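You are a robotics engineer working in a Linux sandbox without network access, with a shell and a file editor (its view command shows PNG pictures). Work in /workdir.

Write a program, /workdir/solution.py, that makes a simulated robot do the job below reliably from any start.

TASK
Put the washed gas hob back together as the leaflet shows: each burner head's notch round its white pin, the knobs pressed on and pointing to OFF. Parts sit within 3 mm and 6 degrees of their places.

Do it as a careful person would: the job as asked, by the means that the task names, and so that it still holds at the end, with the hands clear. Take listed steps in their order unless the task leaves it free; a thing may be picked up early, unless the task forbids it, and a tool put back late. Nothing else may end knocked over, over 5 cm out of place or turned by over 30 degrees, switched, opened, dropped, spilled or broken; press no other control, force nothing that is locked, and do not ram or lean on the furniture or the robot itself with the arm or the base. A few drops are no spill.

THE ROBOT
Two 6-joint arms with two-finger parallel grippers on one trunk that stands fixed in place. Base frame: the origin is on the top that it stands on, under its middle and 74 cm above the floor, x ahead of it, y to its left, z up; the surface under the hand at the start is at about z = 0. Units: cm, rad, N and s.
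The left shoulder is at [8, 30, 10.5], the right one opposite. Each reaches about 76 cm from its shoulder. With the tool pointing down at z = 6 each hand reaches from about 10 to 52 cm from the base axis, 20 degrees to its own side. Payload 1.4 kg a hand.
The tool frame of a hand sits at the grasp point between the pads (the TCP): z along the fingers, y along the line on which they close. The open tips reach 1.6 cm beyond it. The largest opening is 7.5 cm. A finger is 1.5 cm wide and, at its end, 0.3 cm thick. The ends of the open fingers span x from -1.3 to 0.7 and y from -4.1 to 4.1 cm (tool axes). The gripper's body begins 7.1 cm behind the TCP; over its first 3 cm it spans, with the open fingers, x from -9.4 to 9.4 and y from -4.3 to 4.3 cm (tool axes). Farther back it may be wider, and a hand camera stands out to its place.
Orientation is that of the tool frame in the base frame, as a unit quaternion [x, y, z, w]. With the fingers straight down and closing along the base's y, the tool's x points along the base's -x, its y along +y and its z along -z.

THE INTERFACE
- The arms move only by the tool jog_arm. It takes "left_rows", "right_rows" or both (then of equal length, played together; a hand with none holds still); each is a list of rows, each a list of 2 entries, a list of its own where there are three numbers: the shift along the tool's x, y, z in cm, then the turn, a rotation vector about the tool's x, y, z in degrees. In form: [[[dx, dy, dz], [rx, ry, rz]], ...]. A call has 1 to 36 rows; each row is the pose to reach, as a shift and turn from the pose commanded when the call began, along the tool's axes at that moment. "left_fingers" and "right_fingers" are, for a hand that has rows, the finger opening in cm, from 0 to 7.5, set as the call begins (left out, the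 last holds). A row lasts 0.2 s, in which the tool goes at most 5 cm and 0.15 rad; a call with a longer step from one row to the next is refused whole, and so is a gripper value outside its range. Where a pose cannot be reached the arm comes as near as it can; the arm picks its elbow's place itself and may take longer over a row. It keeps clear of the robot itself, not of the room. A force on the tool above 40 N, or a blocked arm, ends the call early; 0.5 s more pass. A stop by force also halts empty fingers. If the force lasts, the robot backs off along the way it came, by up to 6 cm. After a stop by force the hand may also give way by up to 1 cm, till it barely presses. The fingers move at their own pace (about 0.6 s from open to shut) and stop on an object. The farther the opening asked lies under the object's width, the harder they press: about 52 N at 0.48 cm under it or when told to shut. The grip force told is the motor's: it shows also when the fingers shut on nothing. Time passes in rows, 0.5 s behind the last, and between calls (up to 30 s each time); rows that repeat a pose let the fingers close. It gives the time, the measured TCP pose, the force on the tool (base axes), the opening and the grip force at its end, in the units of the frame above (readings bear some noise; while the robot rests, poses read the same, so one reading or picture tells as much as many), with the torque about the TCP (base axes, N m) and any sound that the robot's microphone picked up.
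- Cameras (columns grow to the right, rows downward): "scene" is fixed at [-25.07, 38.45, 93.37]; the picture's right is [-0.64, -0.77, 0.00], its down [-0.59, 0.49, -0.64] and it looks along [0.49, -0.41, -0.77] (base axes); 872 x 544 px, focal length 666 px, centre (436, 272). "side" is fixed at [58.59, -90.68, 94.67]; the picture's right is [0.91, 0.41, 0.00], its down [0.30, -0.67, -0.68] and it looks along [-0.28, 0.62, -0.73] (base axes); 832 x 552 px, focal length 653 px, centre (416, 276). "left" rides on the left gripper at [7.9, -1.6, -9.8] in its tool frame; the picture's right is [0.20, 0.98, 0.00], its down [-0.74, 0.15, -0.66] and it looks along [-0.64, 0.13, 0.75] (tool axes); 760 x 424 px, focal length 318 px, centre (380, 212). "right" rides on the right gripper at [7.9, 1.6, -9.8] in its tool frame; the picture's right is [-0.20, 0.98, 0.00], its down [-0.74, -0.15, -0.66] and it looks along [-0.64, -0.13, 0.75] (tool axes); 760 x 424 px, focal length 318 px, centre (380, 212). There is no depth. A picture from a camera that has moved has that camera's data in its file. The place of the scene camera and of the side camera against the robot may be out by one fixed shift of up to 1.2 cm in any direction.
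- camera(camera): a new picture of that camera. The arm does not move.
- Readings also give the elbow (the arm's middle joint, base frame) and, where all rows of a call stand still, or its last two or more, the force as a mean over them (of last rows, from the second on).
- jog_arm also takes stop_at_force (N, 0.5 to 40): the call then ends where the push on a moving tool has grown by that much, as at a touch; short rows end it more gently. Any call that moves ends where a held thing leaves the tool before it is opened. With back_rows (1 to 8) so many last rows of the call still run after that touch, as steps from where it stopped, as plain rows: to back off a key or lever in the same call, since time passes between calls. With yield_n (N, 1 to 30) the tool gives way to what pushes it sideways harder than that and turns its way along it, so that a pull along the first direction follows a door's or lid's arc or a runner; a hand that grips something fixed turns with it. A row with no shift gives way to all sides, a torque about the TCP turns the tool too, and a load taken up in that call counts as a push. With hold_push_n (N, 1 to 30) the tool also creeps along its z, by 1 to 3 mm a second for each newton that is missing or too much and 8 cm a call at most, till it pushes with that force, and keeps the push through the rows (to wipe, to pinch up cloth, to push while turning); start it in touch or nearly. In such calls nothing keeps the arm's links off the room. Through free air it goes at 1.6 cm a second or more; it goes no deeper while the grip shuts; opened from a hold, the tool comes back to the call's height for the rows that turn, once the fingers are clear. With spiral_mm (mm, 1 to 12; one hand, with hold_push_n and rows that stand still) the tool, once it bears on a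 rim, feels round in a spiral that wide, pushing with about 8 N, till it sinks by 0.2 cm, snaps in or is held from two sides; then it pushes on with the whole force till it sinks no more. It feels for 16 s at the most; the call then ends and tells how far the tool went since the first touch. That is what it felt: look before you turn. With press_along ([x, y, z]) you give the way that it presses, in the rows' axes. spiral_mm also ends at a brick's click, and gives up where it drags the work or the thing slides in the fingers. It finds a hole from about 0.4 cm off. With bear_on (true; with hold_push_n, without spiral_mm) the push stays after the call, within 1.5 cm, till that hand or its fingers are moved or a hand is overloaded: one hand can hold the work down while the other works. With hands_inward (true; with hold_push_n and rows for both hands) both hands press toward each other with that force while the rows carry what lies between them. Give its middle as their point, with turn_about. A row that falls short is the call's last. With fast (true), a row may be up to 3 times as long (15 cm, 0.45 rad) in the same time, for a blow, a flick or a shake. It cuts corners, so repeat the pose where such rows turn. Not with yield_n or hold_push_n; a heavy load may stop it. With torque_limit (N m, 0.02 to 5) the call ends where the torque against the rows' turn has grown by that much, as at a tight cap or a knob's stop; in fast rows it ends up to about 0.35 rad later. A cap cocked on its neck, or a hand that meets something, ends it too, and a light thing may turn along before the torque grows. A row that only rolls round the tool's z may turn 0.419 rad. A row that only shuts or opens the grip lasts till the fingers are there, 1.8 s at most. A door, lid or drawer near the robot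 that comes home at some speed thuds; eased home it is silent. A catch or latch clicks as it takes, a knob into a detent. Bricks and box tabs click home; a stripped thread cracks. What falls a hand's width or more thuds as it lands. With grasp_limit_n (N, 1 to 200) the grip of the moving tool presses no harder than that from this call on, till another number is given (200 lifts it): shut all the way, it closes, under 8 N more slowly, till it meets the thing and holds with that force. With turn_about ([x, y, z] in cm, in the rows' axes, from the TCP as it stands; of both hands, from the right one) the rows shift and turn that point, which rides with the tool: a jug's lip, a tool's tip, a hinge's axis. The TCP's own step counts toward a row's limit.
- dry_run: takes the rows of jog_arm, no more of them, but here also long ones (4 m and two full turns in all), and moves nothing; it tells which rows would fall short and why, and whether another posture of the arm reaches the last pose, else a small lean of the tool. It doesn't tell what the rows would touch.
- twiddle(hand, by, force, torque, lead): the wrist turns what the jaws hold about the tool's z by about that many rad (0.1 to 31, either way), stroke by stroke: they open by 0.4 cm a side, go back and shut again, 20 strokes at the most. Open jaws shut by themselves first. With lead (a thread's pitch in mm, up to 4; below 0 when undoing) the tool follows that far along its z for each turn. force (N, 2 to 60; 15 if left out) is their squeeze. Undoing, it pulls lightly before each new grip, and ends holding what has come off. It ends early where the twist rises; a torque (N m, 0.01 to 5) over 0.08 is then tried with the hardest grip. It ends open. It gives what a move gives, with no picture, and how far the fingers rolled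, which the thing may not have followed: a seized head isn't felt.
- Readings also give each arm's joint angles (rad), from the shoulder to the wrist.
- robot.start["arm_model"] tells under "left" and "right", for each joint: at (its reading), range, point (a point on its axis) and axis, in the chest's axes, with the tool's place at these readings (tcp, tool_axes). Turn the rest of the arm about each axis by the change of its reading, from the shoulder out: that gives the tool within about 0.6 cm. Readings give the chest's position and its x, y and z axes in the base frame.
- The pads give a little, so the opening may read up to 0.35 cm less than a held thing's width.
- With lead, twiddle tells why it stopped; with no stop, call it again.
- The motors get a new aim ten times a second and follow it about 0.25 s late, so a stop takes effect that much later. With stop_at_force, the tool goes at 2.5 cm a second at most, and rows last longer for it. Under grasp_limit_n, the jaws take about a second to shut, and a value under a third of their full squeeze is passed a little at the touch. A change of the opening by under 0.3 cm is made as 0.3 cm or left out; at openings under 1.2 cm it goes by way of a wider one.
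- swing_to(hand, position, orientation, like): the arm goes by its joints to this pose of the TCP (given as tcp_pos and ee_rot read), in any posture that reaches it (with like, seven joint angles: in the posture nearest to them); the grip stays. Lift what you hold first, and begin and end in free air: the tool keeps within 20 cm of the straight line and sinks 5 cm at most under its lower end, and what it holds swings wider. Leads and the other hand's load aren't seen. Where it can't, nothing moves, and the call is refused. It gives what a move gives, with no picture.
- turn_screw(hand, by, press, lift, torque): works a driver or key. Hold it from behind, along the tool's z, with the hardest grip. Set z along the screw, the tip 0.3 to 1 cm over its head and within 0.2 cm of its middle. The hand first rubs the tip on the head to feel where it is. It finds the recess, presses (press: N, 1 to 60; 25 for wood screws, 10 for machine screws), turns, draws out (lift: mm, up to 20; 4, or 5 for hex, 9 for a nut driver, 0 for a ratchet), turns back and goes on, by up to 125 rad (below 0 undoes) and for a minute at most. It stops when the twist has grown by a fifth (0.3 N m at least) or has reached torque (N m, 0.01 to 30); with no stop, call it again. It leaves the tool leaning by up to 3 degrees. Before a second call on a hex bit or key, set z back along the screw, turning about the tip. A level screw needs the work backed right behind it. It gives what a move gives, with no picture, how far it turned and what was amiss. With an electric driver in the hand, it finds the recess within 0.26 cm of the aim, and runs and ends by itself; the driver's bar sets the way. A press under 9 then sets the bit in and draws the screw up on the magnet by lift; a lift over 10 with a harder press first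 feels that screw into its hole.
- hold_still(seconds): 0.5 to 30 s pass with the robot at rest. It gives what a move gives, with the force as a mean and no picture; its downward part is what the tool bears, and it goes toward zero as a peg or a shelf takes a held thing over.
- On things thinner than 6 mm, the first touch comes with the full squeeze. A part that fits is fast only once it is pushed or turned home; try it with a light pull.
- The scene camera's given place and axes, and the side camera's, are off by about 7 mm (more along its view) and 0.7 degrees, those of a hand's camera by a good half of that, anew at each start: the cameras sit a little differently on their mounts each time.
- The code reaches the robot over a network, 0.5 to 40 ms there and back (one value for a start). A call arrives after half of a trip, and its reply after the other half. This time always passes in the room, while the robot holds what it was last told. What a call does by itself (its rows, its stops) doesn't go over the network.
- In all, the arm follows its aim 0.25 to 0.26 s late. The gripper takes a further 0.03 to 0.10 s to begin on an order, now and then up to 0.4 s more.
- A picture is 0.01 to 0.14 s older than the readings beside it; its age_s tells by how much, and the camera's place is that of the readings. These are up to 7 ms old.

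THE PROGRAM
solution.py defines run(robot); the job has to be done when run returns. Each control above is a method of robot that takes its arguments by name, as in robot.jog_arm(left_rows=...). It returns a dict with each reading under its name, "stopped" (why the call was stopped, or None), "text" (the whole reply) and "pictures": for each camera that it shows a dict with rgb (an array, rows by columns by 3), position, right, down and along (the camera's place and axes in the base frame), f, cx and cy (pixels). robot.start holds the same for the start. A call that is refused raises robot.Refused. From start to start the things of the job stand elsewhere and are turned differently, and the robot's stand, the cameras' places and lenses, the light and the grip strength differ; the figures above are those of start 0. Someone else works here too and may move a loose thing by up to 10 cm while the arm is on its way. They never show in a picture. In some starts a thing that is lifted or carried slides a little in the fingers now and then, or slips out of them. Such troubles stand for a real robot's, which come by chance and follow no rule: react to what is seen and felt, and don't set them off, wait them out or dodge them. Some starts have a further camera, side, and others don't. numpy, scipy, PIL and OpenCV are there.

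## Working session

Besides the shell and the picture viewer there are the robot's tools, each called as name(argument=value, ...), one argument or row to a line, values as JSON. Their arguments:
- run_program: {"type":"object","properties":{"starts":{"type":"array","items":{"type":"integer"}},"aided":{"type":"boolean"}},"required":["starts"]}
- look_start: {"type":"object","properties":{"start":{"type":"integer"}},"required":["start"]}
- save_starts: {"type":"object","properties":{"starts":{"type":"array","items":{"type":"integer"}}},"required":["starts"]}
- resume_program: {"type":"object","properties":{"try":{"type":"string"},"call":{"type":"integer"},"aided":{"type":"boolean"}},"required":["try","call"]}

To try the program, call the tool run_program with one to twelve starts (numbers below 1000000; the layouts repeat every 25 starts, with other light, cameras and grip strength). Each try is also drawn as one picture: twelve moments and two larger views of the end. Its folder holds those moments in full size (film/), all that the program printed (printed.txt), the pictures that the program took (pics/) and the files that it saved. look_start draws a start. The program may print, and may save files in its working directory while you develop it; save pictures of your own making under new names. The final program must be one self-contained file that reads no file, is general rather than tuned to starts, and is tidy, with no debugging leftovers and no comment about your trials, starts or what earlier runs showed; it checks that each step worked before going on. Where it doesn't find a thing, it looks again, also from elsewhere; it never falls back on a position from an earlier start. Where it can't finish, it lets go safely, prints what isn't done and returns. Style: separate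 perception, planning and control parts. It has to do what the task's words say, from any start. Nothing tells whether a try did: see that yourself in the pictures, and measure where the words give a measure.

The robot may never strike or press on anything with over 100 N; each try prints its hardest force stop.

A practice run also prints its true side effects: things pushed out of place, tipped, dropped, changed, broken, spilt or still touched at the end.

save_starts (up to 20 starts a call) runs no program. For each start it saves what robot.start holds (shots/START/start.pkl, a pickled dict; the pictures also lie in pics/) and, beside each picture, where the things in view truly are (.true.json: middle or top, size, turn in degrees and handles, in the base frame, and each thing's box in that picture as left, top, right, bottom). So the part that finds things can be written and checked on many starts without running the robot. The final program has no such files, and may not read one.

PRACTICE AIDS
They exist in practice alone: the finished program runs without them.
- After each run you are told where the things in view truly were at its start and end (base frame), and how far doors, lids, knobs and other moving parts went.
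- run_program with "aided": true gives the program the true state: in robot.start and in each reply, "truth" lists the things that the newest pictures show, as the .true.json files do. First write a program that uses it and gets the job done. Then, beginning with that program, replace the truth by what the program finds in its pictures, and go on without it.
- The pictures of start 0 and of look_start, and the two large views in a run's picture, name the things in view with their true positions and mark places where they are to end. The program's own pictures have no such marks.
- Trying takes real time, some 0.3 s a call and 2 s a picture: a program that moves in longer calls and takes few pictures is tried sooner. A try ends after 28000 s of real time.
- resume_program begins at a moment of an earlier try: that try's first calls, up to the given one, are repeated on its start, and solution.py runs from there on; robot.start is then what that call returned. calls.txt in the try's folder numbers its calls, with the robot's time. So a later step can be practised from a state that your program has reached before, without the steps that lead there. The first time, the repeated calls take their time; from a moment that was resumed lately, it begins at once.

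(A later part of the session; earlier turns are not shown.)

```bash
cd /workdir/dev; cat p9_job.py
```

```text
# ======================================================================================
# The job
# ======================================================================================


class Job:
    """Finds the hob, then fetches and seats the parts in the leaflet's order."""

    ATTEMPTS = 28
    SURE = 0.66

    def __init__(self, robot):
        self.robot, self.scene = robot, Scene()
        for side in ("left", "right"):
            self.scene.add_hand(Hand(robot, side))
        self.hands = list(self.scene.hands.values())
        self.fixed = [name for name in robot.start["pictures"] if name not in self.scene.hands]
        self.open_seats = [seat for step in STEPS for seat in step]
        self.busy, self.acquainted, self.failed, self.taken_from = None, [], [], None
        self.ground, self.covered, self.lost, self.lost_at = None, None, None, None

    # ---- Looking and moving

    def look(self, name):
        hand = self.scene.hands.get(name)
        return self.scene.view(name, hand.picture() if hand else self.robot.camera(camera=name)["pictures"][name])

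    def reach(self, hand, posture, fingers=None):
        """Takes an arm to a posture, round all that is in the way. False if there is no such way."""
        planner = planner_for(self.scene, hand, max(hand.opening, fingers or 0))
        path = planner.path(hand.commanded(), posture)
        if path is None or not hand.can_follow(path):
            return False
        hand.bias /= 2
        hand.follow(path, 0.65 if hand.load else 0.92, fingers)
        return True

    def move(self, hand, posture, fingers=None):
        if not self.reach(hand, posture, fingers):
            raise Mishap(f"the {hand.side} arm finds no free way")

    def rise(self, hand, height):
        """Lifts the tool straight up, by less if the arm doesn't reach so high."""
        arm = self.scene.arm(hand)
        for share in (1, 0.7, 0.4):
            goal = shifted(arm.tool(hand.q), share * height * UP)
            q, stretch = arm.solve(goal)
            if stretch > 0.1 and arm.room(q) > 0:
                return hand.follow(hand.line(arm, [goal], 1.5), 0.35)

    def park(self, hand):
        if norm(hand.q - parked(hand)) > 0.1:
            self.move(hand, parked(hand))

    def engage(self, hand):
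        """Makes a hand the one in use. The first time, it learns its arm's errors from looks at the hob."""
        for other in self.hands:
            if other is not hand:
                self.park(other)
        self.busy = hand
        if hand not in self.acquainted:
            self.acquainted.append(hand)
            postures, cameras = outlooks(self.scene, hand)
            corners = [(x, y, 0) for x in np.linspace(-11, 11, 4) for y in np.linspace(-17, 17, 5)]
            worth = prospect(cameras, apply(self.scene.hob.pose, corners)).mean(1)
            for roll in (-0.8, 0.8, 0):
                if self.reach(hand, postures[np.argmax(worth - 0.3 * np.abs(postures[:, 5] - roll))], 7.5):
                    self.scene.sight_hob(self.look(hand.side))

    # ---- Finding things

    def prepare(self):
        """Draws the arms in, finds how the hands' cameras sit, and finds the hob and the parts."""
        for hand in self.hands:
            hand.follow([np.r_[hand.q[0], parked(hand)[1:]]])
            views = []
            for opening in (3.0, 7.5):
                hand.grip(opening)
                views.append(self.look(hand.side))
            mount = fit_mount(views)
            hand.mount = hand.mount if mount is None else mount
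        for azimuth in (0, 40, -40):
            for hand in self.hands if azimuth else ():
                hand.follow([np.r_[rad(azimuth), parked(hand)[1:]]])
            for name in self.fixed + list(self.scene.hands):
                if not self.scene.hob:
                    self.scene.find_hob(self.look(name))
            if self.scene.hob:
                break
        else:
            raise Mishap("the hob is nowhere to be seen")
        grid = np.array(list(itertools.product(np.arange(TABLE_FRONT + 1, 33, 3.0), np.arange(-63, 64, 3.0), [1 - HOB_TOP])))
        on_hob = np.all(np.abs(grid[:, :2]) < HOB_HALF, axis=1)
        self.ground = apply(self.scene.hob.pose, grid + np.outer(on_hob, HOB_TOP * UP))
        self.ground = self.ground[on_hob | self.scene.on_table(self.ground)]
        self.covered = 1.0 * (self.ground[:, 2] > HOB_TOP)
        self.overview()
        self.survey(self.missing, 8)

    def missing(self):
        """The kinds of which fewer parts have been found than are still needed."""
        return [kind for kind in KINDS
                if len(self.scene.parts(kind, self.SURE)) < sum(seat.kind is kind for seat in self.open_seats)]

    def comb(self, view):
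        """Searches a view for the parts that are missing, and notes how much of the table it shows."""
        scene = self.scene
        scene.sight_hob(view)
        scene.search(view, self.missing())
        if self.lost in self.missing():
            scene.search_astray(view, self.lost, self.lost_at)
        scene.keep(view)
        points = apply(inv(scene.camera(view)), self.ground)
        shown = view.in_sight(points, scene.hiding(view)) * np.minimum(1, view.f / norm(points) / 10.5)
        self.covered = np.maximum(self.covered, shown)

    def glance(self):
        """Takes fresh views of the table, to tell where it is bare by now."""
        for name in self.fixed:
            self.scene.keep(self.look(name))

    def overview(self):
        for hand in self.hands:
            self.park(hand)
        for name in self.fixed:
            self.comb(self.look(name))

    def survey(self, needed, looks):
        """Looks over the table with the hands' cameras for as long as `needed`, first where least has been seen."""
        if not needed():
            return
        near, spread = (self.scene.hob.pose[:3, 3], 50) if self.lost is None else (self.lost_at, 16)
        weights = 0.03 + np.exp(-np.square(norm(self.ground - near) / spread))
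        options = {hand: outlooks(self.scene, hand) for hand in self.hands}
        worth = {hand: prospect(cameras, self.ground) for hand, (_, cameras) in options.items()}
        for _ in range(looks):
            gains = {hand: np.maximum(worth[hand] - self.covered, 0) @ weights * (1.5 if hand is self.busy else 1)
                     for hand in self.hands}
            hand = max(gains, key=lambda each: gains[each].max())
            postures, best = options[hand][0], gains[hand].argmax()
            worth[hand][norm(postures - postures[best]) < 0.5] = 0
            self.engage(hand)
            if self.reach(hand, postures[best], 7.5):
                self.comb(self.look(hand.side))
            if not needed():
                return

    def lose(self, kind, at, fallen=True):
        """A part has fallen or isn't where it was: the table and the hob round there have to be looked over again."""
        self.lost, self.lost_at = kind, at * (1, 1, 0)
        self.scene.fallen |= {kind} if fallen else set()
        self.covered[norm(self.ground - self.lost_at) < 25] = 0

    def watch(self, hand, part):
        """Takes a close look at a part."""
        view = self.look(hand.side)
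        sighting = self.scene.sight_part(view, part)
        if sighting is None:
            if part.examined or self.lost is not part.kind:
                self.lose(part.kind, part.pose[:3, 3], fallen=False)
            self.scene.dismiss(part)
            self.comb(view)
            raise Mishap(f"the {part.kind.name} isn't where it was")
        return sighting

    def locate(self, kind):
        """A part of this kind whose place and turn are known from close by."""
        scene = self.scene
        if self.lost is kind:
            self.survey(lambda: kind in self.missing(), 5)
        if not scene.parts(kind, self.SURE):
            self.covered[:] = 0
            self.overview()
            self.survey(lambda: not scene.parts(kind, self.SURE), 10)
        if not scene.parts(kind):
            raise Mishap(f"no {kind.name} is to be seen")
        part = scene.parts(kind)[0]
        for hand, posture in () if part.examined else close_looks(scene, part, self.busy)[:30:5]:
            self.engage(hand)
            if self.reach(hand, posture, 7.5):
                self.watch(hand, part)
            if part.examined:
                break
        if not part.examined:
            scene.dismiss(part)
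            raise Mishap(f"what looked like a {kind.name} is out of reach")
        for other in [other for other in scene.loose if other.doubtful]:
            scene.remove(other)
        return part

    # ---- Handling parts

    def hover(self, grasp):
        """Brings the open fingers to above a part. Till the part is in its place, this hold counts as tried in vain."""
        hand, hold = grasp.hand, grasp.hold
        self.engage(hand)
        self.failed.append((hand, grasp.origin @ hold.tool))
        self.move(hand, self.scene.arm(hand).solve(grasp.origin @ pose(PICK_RISE * hold.away) @ hold.tool)[0], hold.opening)

    def grab(self, grasp, name, period, find):
        """Lowers the fingers round a part and shuts them. Before each move, `find` looks for its pose; the last is returned."""
        hand, hold = grasp.hand, grasp.hold
        for level in (1.8 if hold.opening - hold.width < 1.5 else 0, 0, 0, 0):
            seen = find()
            at = like(period, seen, grasp.origin)
            moved = twist(inv(grasp.origin) @ at)
            if norm(moved[:3]) > 2 or norm(moved[3:]) > rad(15):
                raise Mishap(f"{name} has moved")
            arm, goal, away = self.scene.arm(hand), at @ hold.tool, at[:3, :3] @ hold.away
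            off = (arm.tool(hand.q) - goal)[:3, 3]
            if norm(off) < 0.2:
                break
            with contextlib.suppress(Shortfall):
                hand.glide(arm, *(shifted(goal, height * away) for height in (max(off @ away, level), level)))
        if norm((arm.tool(hand.q) - goal)[:3, 3]) > 0.65:
            raise Mishap(f"the fingers don't get round {name}")
        hand.hold = hold
        hand.grip(0)
        if not max(0.12, hold.width - 0.6) < hand.opening < hold.width + 0.45:
            hand.grip(hold.opening)
            raise Mishap(f"the fingers didn't shut on {name}")
        return seen

    def pick(self, grasp, part):
        """Takes up a part and sees that it is held."""
        hand, kind = grasp.hand, part.kind
        self.hover(grasp)
        seen = self.grab(grasp, f"the {kind.name}", 0 if part.toppled else kind.period, lambda: self.watch(hand, part).pose)
        at = like(kind.period, seen, grasp.origin)
        self.scene.remove(part)
        self.taken_from = flat(*at[:2, 3], 0, yaw_of(at))
        hand.load, hand.held = kind, inv(self.scene.arm(hand).tool(hand.q)) @ at @ grasp.hold.swing
        hand.play(hand.commanded()[None])
        self.rise(hand, PICK_RISE)
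        self.check_load(hand, self.look(hand.side))

    def check_load(self, hand, view):
        """Sees how the part sits in the fingers now."""
        held = self.scene.sight_load(view) if hand.is_holding() else None
        if held is None:
            raise Mishap(f"the {hand.load.name} isn't seen in the fingers")
        hand.held = held

    def sight_hob(self, view):
        sighting = self.scene.sight_hob(view)
        if sighting is None:
            raise Mishap("the hob doesn't show well")
        return sighting

    def gauge(self, hand, place):
        """Looks at the hob and the held part. Gives the tool's pose that has the part at `place`, and how far off it is."""
        view = self.look(hand.side)
        hob = self.sight_hob(view)
        self.check_load(hand, view)
        return hob.pose @ place @ inv(hand.held), twist(inv(hob.seen @ place) @ inv(hand.mount) @ hand.held)

    def bring(self, hand, frames, rise):
        """Carries the held part to above that one of these poses which suits the hand best, and returns it."""
        tools = frames @ inv(hand.held)
        raised = poses(tools[:, :3, 3] + rise * UP, tools[:, :3, :3])
        planner = Planner(self.scene.arm(hand), obstacles(self.scene, hand), hand.opening + 1)
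        costs = planner.rate(tools, -0.2) + planner.rate(raised, -0.2)
        for i in np.argsort(costs)[:9]:
            if np.isfinite(costs[i]) and self.reach(hand, planner.arm.solve(raised[i])[0]):
                return frames[i]
        raise Mishap(f"the {hand.load.name} can't be put there as it is held")

    def line_up(self, hand, place, level, within):
        """Brings the held part to `level` over its place on the hob. Returns the tool's pose that will seat it."""
        for count in range(5):
            goal, off = self.gauge(hand, place)
            if norm(off[:2]) < within + 0.03 * count and off[2] < level + 0.4 and norm(off[3:]) < rad(2):
                break
            hand.glide(self.scene.arm(hand), shifted(goal, max(off[2], level) * UP), shifted(goal, level * UP))
        return goal

    def insert(self, hand, seat):
        """Works the held part into its seat and sees that it went in. If not, it tries from another side."""
        scene, tried = self.scene, np.zeros(8)
        place = inv(scene.hob.pose) @ self.bring(hand, scene.hob.pose @ seat.pose @ symmetries(seat.kind), seat.high)
        for attempt in range(4):
            straight = not seat.cant and attempt < 2
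            goal = self.line_up(hand, place, seat.low, 0.1 if straight else 0.17)
            ways = goal @ hand.held @ np.array([seat.way_in(a) for a in rad(range(0, 360, 45))]) @ inv(hand.held)
            costs = Planner(scene.arm(hand), obstacles(scene, hand), hand.opening).rate(ways[:, 1], -0.5) + tried
            tried += np.roll([2, 1, 0, 0, 0, 0, 0, 1], costs.argmin())
            way = ways[costs.argmin()]
            if straight or np.isinf(costs.min()):
                way = [shifted(goal, seat.low * UP), way[-1]]
            hand.bear_down(scene.arm(hand), way, (goal @ hand.held)[2, 3] + seat.rim)
            off = self.gauge(hand, place)[1]
            if off[2] < seat.entered and seat.kind is SUPPORT:
                off = self.centre(hand, place, off)
            if off[2] < seat.entered and seat.fits(from_twist(off * (1, 1, 0, 0, 0, 1))):
                return place
            self.rise(hand, seat.low - off[2])
        raise Mishap(f"{seat.name} doesn't go in")

    def centre(self, hand, place, off):
        """Shifts a part that has play in its seat to the middle of it, allowing for how it slides as it is set down."""
        allowance = -0.4 * off[:3] * (1, 1, 0)
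        for count in range(4):
            if norm(off[:2]) < 0.1 + 0.02 * count:
                break
            goal = self.line_up(hand, place @ pose(allowance), 0.45, 0.08)
            hand.bear_down(self.scene.arm(hand), [shifted(goal, -0.1 * UP)], (goal @ hand.held)[2, 3])
            off = self.gauge(hand, place)[1]
            allowance = np.clip(allowance - 0.6 * off[:3] * (1, 1, 0), -0.2, 0.2)
        return off

    def press_home(self, hand, seat, place):
        """Presses a knob on, harder each time, till it snaps home and stays there under a light pull."""
        for force in (19, 25, 31):
            if "snap" in hand.press(force) or force > 30:
                if "pop" not in hand.press(-4) and self.gauge(hand, place)[1][2] < 0.2:
                    return
        raise Mishap(f"{seat.name} doesn't go home")

    def release(self, hand):
        """Lets go of a part that rests on something, and rises clear of it."""
        kind, hand.load, hand.bias = hand.load, None, np.zeros(6)
        hand.shake(hand.q[None])
        hand.grip(hand.hold.opening)
        self.rise(hand, PICK_RISE)
        return kind

    def put_down(self, hand, frames):
        """Sets the held part on the table, at one of these poses."""
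        spot = self.bring(hand, frames, PICK_RISE)
        self.check_load(hand, self.look(hand.side))
        hand.bear_down(self.scene.arm(hand), [shifted(spot, -0.2 * UP) @ inv(hand.held)], spot[2, 3])
        self.scene.add(self.release(hand), spot)

    def set_upright(self, part):
        """Takes up a toppled part, turns it as far upright as the hand can, and lets it go just over the table."""
        self.glance()
        grasp = min((plan_righting(self.scene, part, hand, self.failed) for hand in self.hands), key=lambda each: each.cost)
        if np.isinf(grasp.cost):
            part.defer()
            raise Mishap(f"there is no way to set the {part.kind.name} upright")
        hand, tool = grasp.hand, grasp.goal @ grasp.hold.tool
        self.pick(grasp, part)
        self.bring(hand, (tool @ hand.held)[None], PICK_RISE)
        hand.glide(self.scene.arm(hand), tool)
        hand.grip(grasp.hold.opening)
        self.lose(self.release(hand), grasp.goal[:3, 3])
        self.comb(self.look(hand.side))

    def inspect(self, hand, seat, place):
        """Where on the hob the part lies that is to be at `place`; None if this look doesn't tell."""
        scene, view = self.scene, self.look(hand.side)
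        hob = scene.sight_hob(view, [(seat.kind.shape, inv(scene.camera(view)) @ scene.hob.pose @ place)])
        if hob is None:
            return None
        snug, free = (measure(view, seat.kind, hob.seen @ place, across, angle, scene.hiding(view))
                      for across, angle in ((0.08, rad(1.2)), (0.4, rad(6))))
        sighting = snug if snug.score > free.score - 0.06 else free
        return inv(hob.seen) @ sighting.seen if sighting.score > 0.4 else None

    def confirm(self, hand, seat, place):
        """Sees whether the part that was let go sits right. If it doesn't, it counts as loose again."""
        scene = self.scene
        found = self.inspect(hand, seat, place)
        if found is None or not seat.fits(inv(place) @ found):
            part = scene.add(seat.kind, scene.hob.pose @ (place if found is None else found), astray=True)
            posture = next((posture for each, posture in close_looks(scene, part, hand) if each is hand), None)
            if posture is not None and self.reach(hand, posture, 7.5):
                scene.remove(part)
                found = self.inspect(hand, seat, place)
                part = scene.add(seat.kind, scene.hob.pose @ (place if found is None else found), astray=True)
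            if found is None or not seat.fits(inv(place) @ found):
                raise Mishap(f"{seat.name} doesn't sit right")
            scene.remove(part)
        scene.placed.append((seat.kind.shape, place @ seat.settled(inv(place) @ found)))
        self.open_seats.remove(seat)
        self.failed.clear()
        self.lost = self.lost if self.lost in self.missing() else None

    def true_up(self, seat):
        """True if a head under its cap is seen to point the right way. If it doesn't, both are turned back together."""
        scene = self.scene
        yaw = scene.sight_turn(self.look(self.busy.side), seat.kind, seat.pose)
        if yaw is not None and abs(yaw) < rad(3.2):
            return True
        grasp = plan_twist(scene, seat, self.busy, self.failed)
        if np.isinf(grasp.cost):
            raise Mishap(f"{seat.name} is out of reach")
        self.hover(grasp)
        if yaw is not None:
            hand = grasp.hand
            at = self.grab(grasp, seat.name, 0, lambda: self.sight_hob(self.look(hand.side)).pose @ seat.pose)
            arm = scene.arm(hand)
            try:
                hand.glide(arm, at @ flat(0, 0, 0, -yaw) @ inv(at) @ arm.tool(hand.q))
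            finally:
                self.release(hand)
        return False

    def serve(self, step):
        """True if the seats of a step are all filled. If they aren't, one part is brought a stage nearer to one."""
        seats = [seat for seat in step if seat in self.open_seats]
        if seats:
            self.fetch(self.locate(seats[0].kind), seats)
        return not seats

    def fetch(self, part, seats):
        """Seats a part, or else sets it upright or takes it to where it can be held better."""
        if part.toppled:
            return self.set_upright(part)
        grasp, seat = plan_direct(self.scene, part, seats, self.busy, self.failed)
        if grasp.cost > 7:
            self.glance()
            for relay, cost in plan_relays(self.scene, part, seats, self.failed):
                if cost + 3 < grasp.cost:
                    self.pick(relay, part)
                    return self.put_down(relay.hand, relay.goal @ symmetries(part.kind))
        if np.isinf(grasp.cost):
            part.defer()
            raise Mishap(f"there is no way to bring the {part.kind.name} to its place")
        self.pick(grasp, part)
        self.failed.append((grasp.hand, grasp.goal @ grasp.hold.tool))
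        place = self.insert(grasp.hand, seat)
        if seat.kind is KNOB:
            self.press_home(grasp.hand, seat, place)
        self.release(grasp.hand)
        self.confirm(grasp.hand, seat, place)

    # ---- When things go wrong

    def recover(self, hand):
        """Lifts the hand clear. What it still holds is laid on the table, and what it has dropped is looked for."""
        scene, tool = self.scene, self.scene.arm(hand).tool(hand.q)
        dropped = hand.load and not hand.is_holding()
        if dropped:
            self.lose(hand.load, (tool @ hand.held)[:3, 3])
            hand.load = None
        if planner_for(scene, hand).clearances(hand.q[None])[0] < 3:
            self.rise(hand, 6 if hand.load else PICK_RISE)
        if dropped:
            hand.grip(7.5)
            self.comb(self.look(hand.side))
        if hand.load:
            self.glance()
            spots = itertools.islice(free_spots(scene, hand.load, [hand], tool[:3, 3]), 10)
            frames = [flat(*spot[:2], 0, rad(yaw)) for spot in spots for yaw in range(0, 360, 20)]
            self.put_down(hand, np.array(frames + [self.taken_from]))

    def let_go(self, hand):
        """Lowers the held part straight down onto whatever is under it, and lets it go."""
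        planner = planner_for(self.scene, hand)
        tools = np.array([shifted(planner.arm.tool(hand.q), -depth * UP) for depth in np.arange(0, 40, 0.3)])
        goal = tools[np.argmin(planner.clearances(planner.arm.solve(tools)[0])[0] > 0.3)]
        with contextlib.suppress(Mishap):
            hand.follow(hand.line(planner.arm, [goal], 1.5), 0.3)
        at = (planner.arm.tool(hand.q) @ hand.held)[:3, 3]
        self.lose(self.release(hand), at)

    def persist(self, attempts, action, subject):
        """Repeats an action till it says that it is through; False if it never does. Mishaps make it try other ways."""
        for _ in range(attempts):
            try:
                if action(subject):
                    return True
            except Mishap as mishap:
                print(f"Trying again: {mishap}.")
                self.free_hand()
        return False

    def work(self):
        """Goes through the leaflet's steps in their order."""
        self.prepare()
        for step in STEPS:
            if not self.persist(self.ATTEMPTS, self.serve, step):
                raise Mishap(f"a {step[0].kind.name} can't be put in its place")
            if step[0].under and not self.persist(7, self.true_up, step[0].under):
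                print(f"Not done: {step[0].under.name} isn't seen to point the right way.")

    def free_hand(self):
        """Leaves the hand in use empty and clear of things."""
        for remedy in (self.recover, self.recover, self.let_go, self.let_go) if self.busy else ():
            with contextlib.suppress(Mishap):
                if remedy == self.recover or self.busy.load:
                    remedy(self.busy)
                return

    def finish(self):
        """Draws both arms back, and says what isn't done."""
        self.free_hand()
        for hand in self.hands if self.scene.hob else ():
            with contextlib.suppress(Mishap):
                self.park(hand)
        for seat in self.open_seats:
            print(f"Not done: {seat.name} isn't in its place.")


def run(robot):
    job = Job(robot)
    try:
        job.work()
    except (Mishap, robot.Refused, ArithmeticError, LookupError, ValueError) as trouble:
        print(f"Giving up: {trouble}.")
    job.finish()
```

```bash
cd /workdir/dev; cat p6_scene.py
```

```text
class HandView(View):
    """A picture of a hand's camera, which is placed by the arm's joints."""

    def __init__(self, picture, hand):
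        super().__init__(picture)
        self.owner, self.wobble = hand.side, np.r_[[0.1] * 3, [rad(0.3)] * 3]
        self.arm, self.q, self.mount, self.opening = hand.nominal, hand.q, hand.mount, hand.opening

    def place(self, errors):
        return self.arm.erring(errors).tool(self.q) @ self.mount

    def fingers(self, mount):
        return [(shape, inv(mount) @ pose((0, sign * self.opening / 2, 0))) for sign, shape in FINGERS.items()]


def fit_mount(views):
    """Where a hand's camera truly sits in the tool's frame, from the outlines of the fingers; None if they don't show."""
    told = views[0].mount

    def target(view, k):
        return Target(view.pinned(told), view.fingers(told)[k][0], lambda x: view.fingers(told @ from_twist(x))[k][1])

    targets = [target(view, k) for view in views for k in (0, 1)]
    for each in targets:
        each.view.blockers = []
    fits = [Fit(targets, [0.4] * 3 + [rad(0.3)] * 3, (*start, 0, 0, 0, 0), (10, 6, 3, 2, 2))
            for start in itertools.product((-0.4, 0, 0.4), repeat=2)]
    best = max(fits, key=lambda fit: fit.score)
    return told @ from_twist(best.x) if best.score > 0.6 else None


def measure(view, kind, expected, across, angle, hiding=()):
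    """Fits a part that is about at `expected` in the camera's frame, give or take these spreads.

    Its surroundings hide the same pieces of it wherever the fit takes it, so that it gains nothing by sinking.
    """
    pinned, hiding = view.pinned(inv(expected)), [(shape, inv(expected) @ T) for shape, T in hiding]
    turned = np.diff(kind.shape.slots[:2]) * (0, 1, -1) if kind.family == "head" else [0]
    parts = [Thing(Estimate(), kind).guess(flat(0, 0, 0, yaw), across, angle, across, angle) for yaw in turned]
    return max((Sighting(pinned, part, around=[(shape, inv(part.pose) @ T) for shape, T in hiding]) for part in parts),
               key=Sighting.merit)


def plausible(sighting, least=0.66):
    """Whether what was fitted looks like that kind of part, in outline and in colour."""
    kind, tone = sighting.thing.kind, sighting.tone()
    sharp, upright = sighting.resolution >= SHARP, tilt_of(sighting.pose) < TOPPLED
    if kind.family == "head":
        low, high = 0.42 if upright and not sharp else 0.28, 1.5
    else:
        low, high = 0, 0.85 if sharp or kind is RING else 0.55
    unmarked = kind is KNOB and upright and sighting.agreement("mark") < 0.3
    mirroring = kind.family == "cap" and sharp and not upright
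    score = min(sighting.score, sighting.support() + (0.15 if mirroring else 0.03)) if sighting.thing.astray else sighting.score
    return (score > least and sighting.shown > 0.4 and low < tone.mean() < high and tone.max() < 1.4 * tone.min()
            and not unmarked)


class Scene:
    """All that is known of the table: the hob, the parts that lie about and the parts that are in place."""

    def __init__(self):
        self.estimate, self.hands = Estimate(), {}
        self.hob, self.loose, self.placed, self.views = None, [], [], []
        self.doubts, self.fallen = [], set()

    def add_hand(self, hand):
        self.hands[hand.side] = hand
        self.estimate.enter(hand.side, Arm.USUAL_ERRORS, Arm.ERROR_SPREADS)

    def arm(self, hand):
        return hand.nominal.erring(self.estimate.of(hand.side))

    def camera(self, view):
        return view.place(self.estimate.of(view.owner))

    def view(self, name, picture):
        if name in self.hands:
            view = HandView(picture, self.hands[name])
            view.blockers = view.fingers(view.mount) + [(PALM, inv(view.mount))]
        else:
            view = View(picture)
            view.owner = name
            if not len(self.estimate.index(name)):
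                self.estimate.enter(name, np.zeros(6), [0.9, 0.9, 1.1] + [rad(0.6)] * 3)
        world = inv(self.camera(view))
        view.blockers += [(MAST, world)]
        view.blockers += [(self.arm(hand).body(hand.q, whole=side != name), world) for side, hand in self.hands.items()]
        return view

    def keep(self, view):
        """Keeps a view, to tell later where the table is bare."""
        view.layers.clear()
        self.views = self.views[-24:] + [view]

    def assembly(self):
        """The shapes of the hob and of what is in place on it, with their poses."""
        return [(shape, self.hob.pose @ T) for shape, T in [(HOB.shape, np.eye(4)), *self.placed]] if self.hob else []

    def things(self, without=None, doubtful=True):
        """The shapes on the table with their poses."""
        things = [(part.shape, part.pose) for part in self.loose if part is not without and (doubtful or not part.doubtful)]
        return things + ([] if without is self.hob else self.assembly())

    def hiding(self, view, without=None):
        """What may hide something in a view, with poses in the camera's frame."""
        world, hand = inv(self.camera(view)), self.hands.get(view.owner)
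        things = [(shape, world @ T) for shape, T in self.things(without, doubtful=False)]
        if hand and hand.load and without is not hand:
            things.append((hand.load.shape, inv(view.mount) @ hand.held))
        return things

    def find_hob(self, view):
        for T in Plan(view, self.camera(view), 0.4).hobs():
            hob = Thing(self.estimate, HOB).guess(T, 3.0, rad(4))
            sighting = Sighting(view, hob, start=None if view.owner in self.hands else T)
            if sighting.score > 0.68 and sighting.shown > 0.4 and sighting.agreement("cup") > 0.6:
                sighting.accept()
                self.hob = hob
                return
            self.estimate.forget(hob)

    def sight_hob(self, view, hiding=()):
        """Finds the hob in a view, learning from it how that camera errs. None if it doesn't show well."""
        sighting = Sighting(view, self.hob, self.placed, hiding=self.hiding(view, self.hob) + list(hiding))
        least, count = (0.45, 25) if sighting.doubt < 0.5 else (0.58, 36)
        if sighting.score < max(least, count / (sighting.fit.count + 1)) or sighting.surprise > 7:
            return None
        sighting.accept()
        return sighting

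    def on_table(self, points):
        """Which of these points are where a loose part can lie: on the table, but not under the hob or the leaflet."""
        x, y, _ = apply(inv(self.hob.pose), points).T
        return (x > TABLE_FRONT) & (x < WALL_AT - 1) & ((x < -HOB_HALF[0] - 1) | (np.abs(y) > HOB_HALF[1] + 1))

    def search(self, view, kinds):
        """Looks for parts of these kinds all over the table in a view, and adds them to the loose ones."""
        camera = self.camera(view)
        plan, hiding = Plan(view, camera, 0.25), [(shape, inv(camera) @ T) for shape, T in self.assembly()]
        for kind in kinds if plan.grid.size else ():
            peaks = plan.peaks(plan.circles(kind.circles, kind.shape.dark), 0.55, 40)
            spots = np.array([(*at, kind.height / 2) for _, at in peaks]).reshape(-1, 3)
            for at in spots[self.on_table(spots) & view.in_sight(apply(inv(camera), spots), hiding)][:5]:
                part = Thing(self.estimate, kind)
                sighting = examine(view, part, flat(*at[:2]), hiding)
                self.estimate.forget(part)
                if plausible(sighting):
                    self._note(part, sighting)

    def search_astray(self, view, kind, near):
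        """Looks for a part that may lie anyhow, on the table or on the hob, within two hands' widths of a place."""
        camera, hiding = self.camera(view), self.hiding(view)
        spots = np.array([(x, y, z) for x in range(-20, 21, 5) for y in range(-20, 21, 5) for z in (0, 5, 7.5)
                          if np.hypot(x, y) < 23]) + (*near[:2], 0)
        outside = (np.abs(apply(inv(self.hob.pose), spots)[:, :2]) - HOB_HALF).max(1)
        usable = np.where(spots[:, 2] > 0, outside < 1, self.on_table(spots) | (np.abs(outside) <= 1))
        usable &= view.in_sight(apply(inv(camera), spots + UP))
        poses = [shifted(T, spot) for spot, askew in zip(spots[usable], outside[usable] < 2 * kind.radius)
                 for T in fallen_poses(kind, askew)]
        tried = [T[:3, 3] for shape, T in self.things(doubtful=False) if shape is kind.shape] * 4
        fresh = (T for T in likely_poses(view, camera, kind, poses, 3.6) if sum(norm(T[:3, 3] - at) < 2.5 for at in tried) < 4)
        for T in itertools.islice(fresh, 16):
            tried.append(T[:3, 3])
            part = Thing(self.estimate, kind, astray=True)
            sighting = examine(view, part, T, hiding)
            self.estimate.forget(part)
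            if plausible(sighting, 0.6) and self.rests(kind, sighting.pose) and self.is_opaque(sighting):
                self._note(part, sighting, 0.06 * np.exp(-np.square(norm(T[:2, 3] - near[:2]) / 12)))

    def rests(self, kind, T):
        """Whether a part at T would lie on something, within nothing, and no more askew than it can."""
        points = apply(T, kind.shape.samples[:, :3])
        things = self.things(doubtful=False)
        gap = min(shape.distance(place, points).min() for shape, place in things)
        twins = [place for shape, place in things if shape is kind.shape and norm((place - T)[:3, 3]) < 1.5]
        behind = min(shape.distance(self.hob.pose, points).min() for shape in (STANDS, WALL))
        steady = gap < 1.5 or np.abs(tilt_of(T) - rad([0, *kind.topples])).min() < rad(12)
        return (-1.2 < min(gap, points[:, 2].min()) < 2.2 and behind > -1.5 and steady and not twins
                and apply(inv(self.hob.pose), T[:3, 3])[0] > TABLE_FRONT)

    def is_opaque(self, sighting):
        """Whether the edges of the hob, and of what is in place on it, are gone where a find would hide them."""
        view, agreement = sighting.view, []
        things = [(shape, inv(self.camera(view)) @ T) for shape, T in self.assembly()]
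        for shape, seen in things:
            edges = Edges(view, shape, seen, [other for other in things if other[1] is not seen]).measure(2)
            hidden = sighting.thing.shape.entry(sighting.seen, np.zeros(3), apply(seen, edges.points), 0.25) < 1.02
            agreement += edges.agreement()[hidden].tolist()
        return sum(agreement) < 0.4 * (len(agreement) + 6)

    def _note(self, part, sighting, bonus=0.0):
        """Keeps a find, unless a better one has its place."""
        T = sighting.pose
        part.merit = sighting.score * min(1, sighting.shown / 0.8) ** 0.5 - 0.5 / sighting.resolution + bonus
        part.merit -= 0.06 * sum(kind is part.kind and norm(T[:3, 3] - at) < 4 for kind, at in self.doubts)
        part.astray = part.astray and not part.lies_flat(T)
        rivals = [other for other in self.loose
                  if norm((other.pose - T)[:2, 3]) < 0.7 * (other.kind.radius + part.kind.radius)]
        if all(part.merit > other.merit for other in rivals):
            for other in rivals:
                self.remove(other)
            self.loose.append(part.near(T, 1.0))

    def add(self, kind, T, astray=False):
        """Notes a part that the robot itself has left at T."""
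        part = Thing(self.estimate, kind, astray).near(T, 1.0)
        part.merit = 1.0
        self.loose.append(part)
        return part

    def remove(self, part):
        self.loose.remove(part)
        self.estimate.forget(part)

    def dismiss(self, part):
        """Drops a find that wasn't borne out. The same find counts for less the next time."""
        self.doubts.append((part.kind, part.pose[:3, 3]))
        self.remove(part)

    def parts(self, kind, merit=0.0):
        """The finds of a kind, the surest first, but before them any big one that lies on the hob."""
        return sorted((part for part in self.loose if part.kind is kind and part.merit > merit),
                      key=lambda part: -part.merit - (kind.radius > 5 and part.pose[2, 3] > HOB_TOP - 1))

    def sight_part(self, view, part):
        """Finds a loose part from close by, where it was or near it. None if it isn't there."""
        if part.astray and not part.examined:
            self.sight_hob(view)
        hiding, before = self.hiding(view, part), part.pose
        sighting = Sighting(view, part, hiding=hiding) if part.examined else None
        if not (sighting and sighting.score > 0.55 and sighting.shown > 0.3 and sighting.surprise < 4.5):
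            sighting = Sighting(view, part.near(before, 1.0), hiding=hiding, tags=ROUND_TAGS)
            sighting = examine(view, part, self._likeliest(view, part, sighting.pose, hiding), hiding)
            if part.astray and part.lies_flat(sighting.pose):
                part.astray = False
                sighting = examine(view, part, sighting.pose, hiding)
            least = 0.74 if part.astray and part.kind is KNOB else 0.6
            if not plausible(sighting, least) or part.astray and not self.is_opaque(sighting):
                part.near(before, 1.0)
                return None
        sighting.accept()
        part.merit = max(part.merit, sighting.score)
        part.examined |= sighting.resolution >= (SHARP if part.kind.radius < 5 else 0.7 * SHARP)
        return sighting

    def _likeliest(self, view, part, T, hiding):
        """The pose T, unless a part of this kind has had a fall and this one turns out to lie in another way."""
        kind = part.kind
        if kind not in self.fallen or not kind.topples:
            return T
        part.astray, (x, y, z) = True, apply(T, kind.waist)
        poses = [shifted(each, (x, y, z - 1 if z > 4 else 0)) for each in fallen_poses(kind, False)]
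        options = [T, poses[0], poses[-1]] + likely_poses(view, self.camera(view), kind, poses[1:-1], 1.5)[:4]
        return max((examine(view, part, option, hiding) for option in options), key=Sighting.merit).pose

    def sight_load(self, view):
        """The pose in the tool's frame of the part that the view's hand holds, or None if it isn't there."""
        hand = self.hands[view.owner]
        expected, hiding = inv(view.mount) @ hand.held, self.hiding(view, hand)
        sighting = measure(view, hand.load, expected, 0.15, rad(2.5), hiding)
        for across, angle in ((0.4, rad(4)), (0.5, rad(12))):
            if sighting.score < 0.65:
                wider = measure(view, hand.load, expected, across, angle, hiding)
                sighting = wider if wider.score > sighting.score + 0.06 else sighting
        return view.mount @ sighting.seen if sighting.score > 0.38 else None

    def sight_turn(self, view, kind, place):
        """By how much a head under its cap is turned from its place on the hob; None if its slots don't show."""
        hob = self.sight_hob(view)
        if hob is None:
            return None
        world = inv(hob.seen @ place)
        around = [(shape, world @ T) for shape, T in self.hiding(view) if shape is not kind.shape]
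        head = Thing(Estimate(), kind).guess(np.eye(4), 0.1, rad(3), 0.05, rad(1))
        best = max((Sighting(view.pinned(world), head, around=around, start=flat(0, 0, 0, rad(yaw))) for yaw in (0, -5, 5)),
                   key=lambda each: each.agreement("slot") - abs(yaw_of(each.pose)))
        return yaw_of(best.pose) if best.agreement("slot") > 0.5 else None

    def is_bare(self, at, radius):
        """Whether one of the views of the table shows it bare all over this circle."""
        grid = np.stack(np.meshgrid(*[np.arange(-radius, radius, 0.4)] * 2, [0.0]), -1)[:, :, 0]
        within = norm(grid) < radius
        for view in self.views:
            points = apply(inv(self.camera(view)), grid + (*at[:2], 0))
            if view.in_sight(points[within]).mean() > 0.97 and view.f / points[..., 2].max() > 3:
                colours = np.log(view.read(view.pixels(points), view.rgb) + 30)
                detail = cv2.GaussianBlur(colours, (0, 0), 0.8) - cv2.GaussianBlur(colours, (0, 0), 3)
                if np.abs(detail[within]).max() < 0.1 and np.ptp(np.median(colours[within], axis=0)) < 0.35:
                    return True
        return False
```

```bash
cd /workdir/dev; cat rv.py; cat tr; cat sm; cat s25.py; cat dbg.py
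```

```text
from lib import *
KN={k.name:k for k in KINDS}
class Run:
    def __init__(s,name):
        s.dir=f"/workdir/runs/{name}"; s.log,s.snaps=pickle.load(open(s.dir+'/log.pkl','rb'))
        s.files=[f for f in sorted(glob.glob(s.dir+'/pics/*.png'),key=lambda f:int(os.path.basename(f).split('_')[0])) if not os.path.basename(f).startswith('000')]
        s.files=s.files[len(s.files)-len(s.snaps):]
    def view(s,p):
        sn=s.snaps[p-1]; v=View(loadpic(s.files[p-1])); h=sn['hand']
        if h: v.mount=h['mount']; v.blockers=[(shape,inv(h['mount'])@pose((0,sign*h['opening']/2,0))) for sign,shape in FINGERS.items()]+[(PALM,inv(h['mount']))]
        return v,sn
    def draw(s,p,extra=(),k=2,gamma=.7,hob=True):
        v,sn=s.view(p); h=sn['hand']; W=inv(sn['camera']); items=list(extra)
        if h and h['load']: items.append((KN[h['load']].shape,inv(h['mount'])@h['held']))
        if hob and p<len(s.snaps) and sn['hob'] is not None:
            items+=[(HOB.shape,W@sn['hob'])]+[(KN[n].shape,W@sn['hob']@T) for n,T in sn['placed']]
        return overlay(v,[Edges(v,sh,T,[i for i in items if i[0] is not sh or i[1] is not T]).measure(2) for sh,T in items],k,gamma=gamma)
if __name__=='__main__':
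    r=Run(sys.argv[1]); mode=sys.argv[2]; ps=list(map(int,sys.argv[3:]))
    if mode=='raw': crops([r.view(p)[0].rgb.astype(np.uint8)[::-1,::-1] for p in ps],cols=2)
    else: crops([r.draw(p,hob=mode=='hob')[::-1,::-1] for p in ps],cols=1)
class _Robot:
    class Refused(Exception): pass
def restore(name,p):
    """The job as it was when picture p had just been taken, and that view."""
    r=Run(name); snaps=pickle.load(open(r.dir+'/snaps.pkl','rb')) if os.path.exists(r.dir+'/snaps.pkl') else r.snaps
    sn=snaps[p-1]; S=sn['state']; rob=_Robot(); rob.start=start(int(name.split('start')[1])%25); j=Job(rob); sc=j.scene; things=[]
    for t in S['things']:
        T=Thing(sc.estimate,KN.get(t['kind'],HOB)); vars(T).update({k:v for k,v in t.items() if k!='kind'}); things.append(T)
    sc.hob,sc.loose=things[0],things[1:]; sc.estimate.mean=S['mean'].copy(); sc.estimate.covariance=S['cov'].copy()
    sc.estimate.owners=[o if isinstance(o,str) else things[o] if o>=0 else None for o in S['owners']]
    for s in sc.hands:
        if len(sc.estimate.index(s))==9:
            E=sc.estimate; E.mean=np.r_[E.mean,0,0]; E.covariance=block_diag(E.covariance,np.eye(2)*float(os.environ.get('TILT',1e-5))**2); E.owners+=[s,s]
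    sc.placed=[(KN[n].shape,T) for n,T in sn['placed']]
    for s,h in S['hands'].items():
        H=sc.hands[s]; vars(H).update(h); H.load=KN.get(h['load'])
        if h['hold']: H.hold=Hold.__new__(Hold); vars(H.hold).update(h['hold'])
    j.open_seats=[s for s in j.open_seats if s.name in S['open']]; j.busy=sc.hands.get(S['busy']); j.truth=sn['truth']
    return j,sc.view(sn['name'],loadpic(r.files[p-1]))
def show(v,*sightings,k=1,flip=True):
    im=overlay(v,[e for s in sightings for e in s.fit.edges],k,gamma=.7); return im[::-1,::-1] if flip else im
#!/bin/bash
# tr RUN [pattern-to-keep] [from] [count]
grep -v "measure\|hob sc\|engage" /workdir/runs/$1/trace.txt | grep -E "${2:-.}" | tail -n +${3:-1} | head -n ${4:-60} | cut -c1-${W:-150}
#!/usr/bin/env python3
# sm BATCH : one summary line for each run
import sys,glob,re
for d in sorted(glob.glob(f'/workdir/runs/{sys.argv[1]}_*'),key=lambda d:int(d.split('start')[1])):
    try: L=open(d+'/trace.txt').read().split('\n')
    except OSError: print(d,'no trace'); continue
    t=re.findall(r' t(\d+)\]',L[-2]); s=''
    for l in L:
        if '] pick' in l: s+=' '+l.split('] pick ')[1][0]+re.search(r'lean (-?\d+)',l)[1]
        if 'bear down' in l: s+='.'
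        if 'put down' in l: s+='v'
        if 'CONFIRMED' in l: s+='+'
        if 'MISHAP' in l: s+='!'
    print(d.split('_')[-1],'t',*t,'ok',s.count('+'),s)
    for l in L:
        if 'MISHAP' in l or 'Error' in l: print('     ',re.sub(r'^\[\d+ ','[',l)[:130])
from rv import *
import re
# replays every first close look of some batches
for d in sorted(sum((glob.glob(f'/workdir/runs/{b}_*') for b in sys.argv[1].split(',')),[])):
    name=os.path.basename(d); out=''
    for l in open(d+'/trace.txt'):
        m=re.match(r'\[\d+ c\d+ p(\d+).*?\]\s+watch (.*) sc (\S+) n .* dbt (\S+) \((\S+) (\S+)',l)
        if not m: continue
        kind=KN[m[2]]; j,v=restore(name,int(m[1])); sc=j.scene; at=np.array([m[5],m[6]],float)
        part=min(sc.parts(kind),key=lambda q:norm(q.pose[:2,3]-at))
        if part.examined: continue
        s=sc.sight_part(v,part)
        if s is None or s.score<float(m[3])-0.03 or norm(s.pose[:2,3]-at)>0.2: print(name,m[1],kind.name,m[3],s and (s.score,s.pose[:3,3],at))
        else: out+=' %s%.2f'%(kind.family[0],s.tone().mean())
    print(name,out,flush=True)
import pickle,time,traceback,resource
np.set_printoptions(suppress=True,linewidth=220,precision=2)
CAP=1500
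class Rec:
    def __init__(s,robot): s.r=robot; s.start=robot.start; s.Refused=robot.Refused; s.log=[]; s.t=0; s.truth=None; s.npic=0
    def __getattr__(s,n):
        f=getattr(s.r,n)
        def g(**k):
            if s.t>CAP: raise RuntimeError('cap')
            try: r=f(**k)
            except s.Refused as e:
                say('REFUSED',n,e); s.log.append((n,k,str(e))); raise
            s.t=r.get('t',s.t); s.truth=r.get('truth',s.truth); s.npic+=n=='camera'
            if n=='jog_arm' and 'out of reach' in r['text']: say('SHORT',r['text'].split('can: ')[1].split('\n')[0])
            if r.get('stopped'): say('STOPPED',n,r['stopped'])
            for l in r['text'].split('\n'):
                if 'sound' in l or 'heard' in l or 'click' in l or 'thud' in l: say('SOUND',l)
            s.log.append((n,k,{a:({c:{x:y for x,y in p.items() if x!='rgb'} for c,p in b.items()} if a=='pictures' else b) for a,b in r.items()})); return r
        return g
_T0=time.time(); _R=None; _F=open('trace.txt','w'); _SNAP=[]
def say(*a):
    print('[%d c%d p%d t%.0f]'%(time.time()-_T0,len(_R.log),_R.npic,_R.t),*a,file=_F,flush=True)
def fmt(v): return '(%.2f %.2f %.2f | %.1f %.1f %.1f)'%(*v[:3],*np.degrees(v[3:]))
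def hook(owner,name,before=None,after=None):
    f=getattr(owner,name) if owner else globals()[name]
    def g(*a,**k):
        if before: before(*a,**k)
        try: r=f(*a,**k)
        except Mishap as e:
            if not hasattr(e,'told'): e.told=1; say('MISHAP in',name,e)
            raise
        if after: after(r,*a,**k)
        return r
    setattr(owner,name,g) if owner else globals().__setitem__(name,g)
def parts(sc): return ' '.join('%s%s(%.0f,%.0f)%.2f'%(p.kind.name[0],p.kind.family[:2]+'*'*p.astray,*p.pose[:2,3],p.merit) for p in sc.loose)
def sg(s): return s and 'sc %.2f n %d sur %.1f dbt %.2f'%(s.score,s.fit.count,s.surprise,s.doubt)
hook(Job,'prepare',after=lambda r,j: say('hob',fmt(twist(j.scene.hob.pose))))
hook(Job,'comb',after=lambda r,j,v: say('comb',v.owner,parts(j.scene)))
hook(Scene,'sight_turn',after=lambda r,*a: say('  head turn',r and '%.1f'%np.degrees(r),[(t['name'][0],t['yaw']) for t in _R.truth or [] if 'burner head' in t['name']])); hook(Job,'true_up'); hook(Job,'fetch')
hook(Job,'serve',lambda j,s: any(e in j.open_seats for e in s) and say('=== serve',s[0].name,'rss',resource.getrusage(0).ru_maxrss//1024,'cpu %.0f'%time.process_time()))
hook(Job,'move')
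hook(Job,'reach',after=lambda r,j,h,p,*a: r or say('NO PATH',h.side,p))
hook(Job,'recover',lambda j,h: say('RECOVER',h.side,h.load and h.load.name,'w',h.opening,'at',j.scene.arm(h).tool(h.q)[:3,3]))
hook(Hand,'press',lambda h,f: say('  press',f,np.round(h.nominal.effort(h.q,h.held[:3,3],-f),2)))
hook(Job,'inspect',after=lambda r,j,h,s,p: say('  inspect',r is not None and fmt(twist(inv(p)@r))))
hook(Job,'locate'); hook(Job,'free_hand'); hook(Job,'let_go',lambda j,h: say('LET GO')); hook(Job,'rise'); hook(Hand,'play')
hook(Job,'engage',after=lambda r,j,h: say('engage',h.side,np.degrees(j.scene.estimate.of(h.side)[:6]),j.scene.estimate.of(h.side)[6:]))
hook(Job,'watch',after=lambda r,j,h,p: say('  watch',p.kind.name,sg(r),fmt(twist(r.pose)),'in tool',fmt(twist(h.mount@r.seen))[:20]))
hook(Job,'pick',lambda j,g,p: say('pick',g.hand.side,'cost %.1f'%g.cost,'lean %.0f'%np.degrees(np.pi-tilt_of(g.hold.tool)),'at',g.hold.tool[:3,3],'open',g.hold.opening),
     lambda r,j,g,p: say('  held vs plan',fmt(twist(g.hold.tool@g.hand.held)),'width',g.hand.opening))
hook(Job,'gauge',after=lambda r,j,h,p: say('  gauge',fmt(r[1]),'lag',(h.nominal.tool(h.q)-h.nominal.tool(h.posture))[:3,3],'w',h.opening))
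hook(Hand,'bear_down',lambda h,a,g,t: say('  bear down',len(g)))
hook(Job,'insert',lambda j,h,s: say('insert',s.name))
hook(Job,'put_down',lambda j,h,s: say('put down',len(s),s[:1,:2,3]))
hook(Job,'confirm',after=lambda r,j,h,s,p: say('CONFIRMED',s.name,fmt(twist(inv(p)@j.scene.placed[-1][1]))))
hook(None,'measure',after=lambda r,v,k,e,*a: say('    measure',sg(r),fmt(twist(inv(e)@r.seen))))
hook(Scene,'sight_hob',after=lambda r,*a: say('    hob',sg(r)))
def state(j):
    sc=j.scene; things=([sc.hob] if sc.hob else [])+sc.loose
    own=[o if isinstance(o,str) else next((i for i,t in enumerate(things) if t is o),-1) for o in sc.estimate.owners]
    return dict(mean=sc.estimate.mean.copy(),cov=sc.estimate.covariance.astype(np.float64),owners=own,
        things=[{**{k:v for k,v in vars(t).items() if k not in('estimate','kind','shape')},'kind':t.kind.name} for t in things],
        hands={s:dict(q=h.q,mount=h.mount,opening=h.opening,load=h.load and h.load.name,held=h.held,posture=h.posture,aim=h.aim,bias=h.bias.copy(),hold=h.hold and dict(vars(h.hold))) for s,h in sc.hands.items()},
        lost=(j.lost and j.lost.name,j.lost_at),open=[s.name for s in j.open_seats],busy=j.busy and j.busy.side)
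def snap(r,j,name):
    sc=j.scene
    _SNAP.append(dict(state=state(j),pic=_R.npic,call=len(_R.log),name=name,truth=_R.truth,camera=sc.camera(r),hob=sc.hob and sc.hob.pose,
        placed=[(next(k.name for k in KINDS if k.shape is s),T) for s,T in sc.placed],
        hand=name in sc.hands and dict(q=r.q,mount=r.mount,opening=r.opening,load=sc.hands[name].load and sc.hands[name].load.name,held=sc.hands[name].held,errors=sc.estimate.of(name))))
hook(Job,'look',after=snap)
_run=run
def run(robot):
    global _R
    _R=Rec(robot)
    try: _run(_R)
    except Exception: say(traceback.format_exc()); print('EXC',traceback.format_exc()[-300:])
    finally: say('end','rss',resource.getrusage(0).ru_maxrss//1024,'cpu %.0f'%time.process_time()); pickle.dump((_R.log,_SNAP),open('log.pkl','wb'))
def print(*a,file=None,**k):
    _F.write(' '.join(map(str,a))+'\n') if file else _F.write('[0 c0 p0 t0] PRINT '+' '.join(map(str,a))+'\n'); _F.flush()
```

```bash
cd /workdir/dev; W=190 ./tr 024_start26 'p10[2-9]|p11[0-2]|Mishap|Trying' 0 40
```

```text
[880 c362 p102 t663]   gauge (0.09 -0.01 0.06 | 0.1 0.8 0.3) lag [-0.13  0.07  0.04] w 0.78
[899 c367 p103 t675]   inspect (0.07 -0.03 0.03 | 0.1 -0.3 -0.1)
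[899 c367 p103 t675] CONFIRMED the large burner's pan support (0.06 -0.03 -0.00 | -0.0 0.0 -0.1)
[899 c367 p103 t675] === serve the large burner's pan support rss 324 cpu 178
[910 c372 p104 t688]     hob None
[910 c372 p104 t688] comb right kkn(18,-18)0.81 kkn(63,-42)0.57 kkn(23,-29)0.77 lhe(61,1)0.56
[910 c372 p104 t688] MISHAP in watch the pan support isn't where it was
[0 c0 p0 t0] PRINT Trying again: the pan support isn't where it was.
[910 c372 p104 t688] RECOVER right None w 7.5 at [ 38.82 -67.88   9.25]
[910 c372 p104 t688] === serve the large burner's pan support rss 324 cpu 181
[914 c375 p105 t693]     hob None
[915 c375 p105 t693] comb right kkn(18,-18)0.81 kkn(63,-42)0.57 kkn(23,-29)0.77 lhe(61,1)0.56 psu(39,-69)0.72
[923 c378 p106 t696]     hob None
[923 c378 p106 t696] comb right kkn(18,-18)0.81 kkn(63,-42)0.57 kkn(23,-29)0.77 lhe(61,1)0.56
[923 c378 p106 t696] MISHAP in watch the pan support isn't where it was
[0 c0 p0 t0] PRINT Trying again: the pan support isn't where it was.
[923 c378 p106 t696] RECOVER right None w 7.5 at [ 38.42 -68.19   9.14]
[923 c378 p106 t696] === serve the large burner's pan support rss 341 cpu 185
[928 c381 p107 t701]     hob None
[928 c381 p107 t701] comb right kkn(18,-18)0.81 kkn(63,-42)0.57 kkn(23,-29)0.77 lhe(61,1)0.56 psu(39,-69)0.69
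[936 c384 p108 t705]     hob None
[937 c384 p108 t705] comb right kkn(18,-18)0.81 kkn(63,-42)0.57 kkn(23,-29)0.77 lhe(61,1)0.56
[937 c384 p108 t705] MISHAP in watch the pan support isn't where it was
[0 c0 p0 t0] PRINT Trying again: the pan support isn't where it was.
[937 c384 p108 t705] RECOVER right None w 7.5 at [ 39.15 -68.38   9.99]
[937 c384 p108 t705] === serve the large burner's pan support rss 341 cpu 188
[944 c387 p109 t712]     hob None
[945 c387 p109 t712] comb right kkn(18,-18)0.81 kkn(63,-42)0.57 kkn(23,-29)0.77 lhe(61,1)0.56 psu(39,-68)0.67
[950 c390 p110 t716]   watch pan support sc 0.86 n 150 sur 1.9 dbt 3.06 (38.47 -68.71 0.25 | -0.5 -0.2 57.4) in tool (3.86 -0.39 7.98 | -
[950 c390 p110 t716] pick right cost 1.7 lean 25 at [ 3.36 -0.    6.33] open 2.8
[953 c393 p111 t719]   watch pan support sc 0.87 n 194 sur 1.4 dbt 0.20 (38.44 -68.65 0.23 | -0.6 -0.0 57.4) in tool (1.53 -0.11 10.11 | 
[957 c396 p112 t725]   watch pan support sc 0.85 n 196 sur 0.9 dbt 0.17 (38.47 -68.65 0.23 | -0.5 -0.0 57.5) in tool (-0.34 0.11 7.20 | -
```

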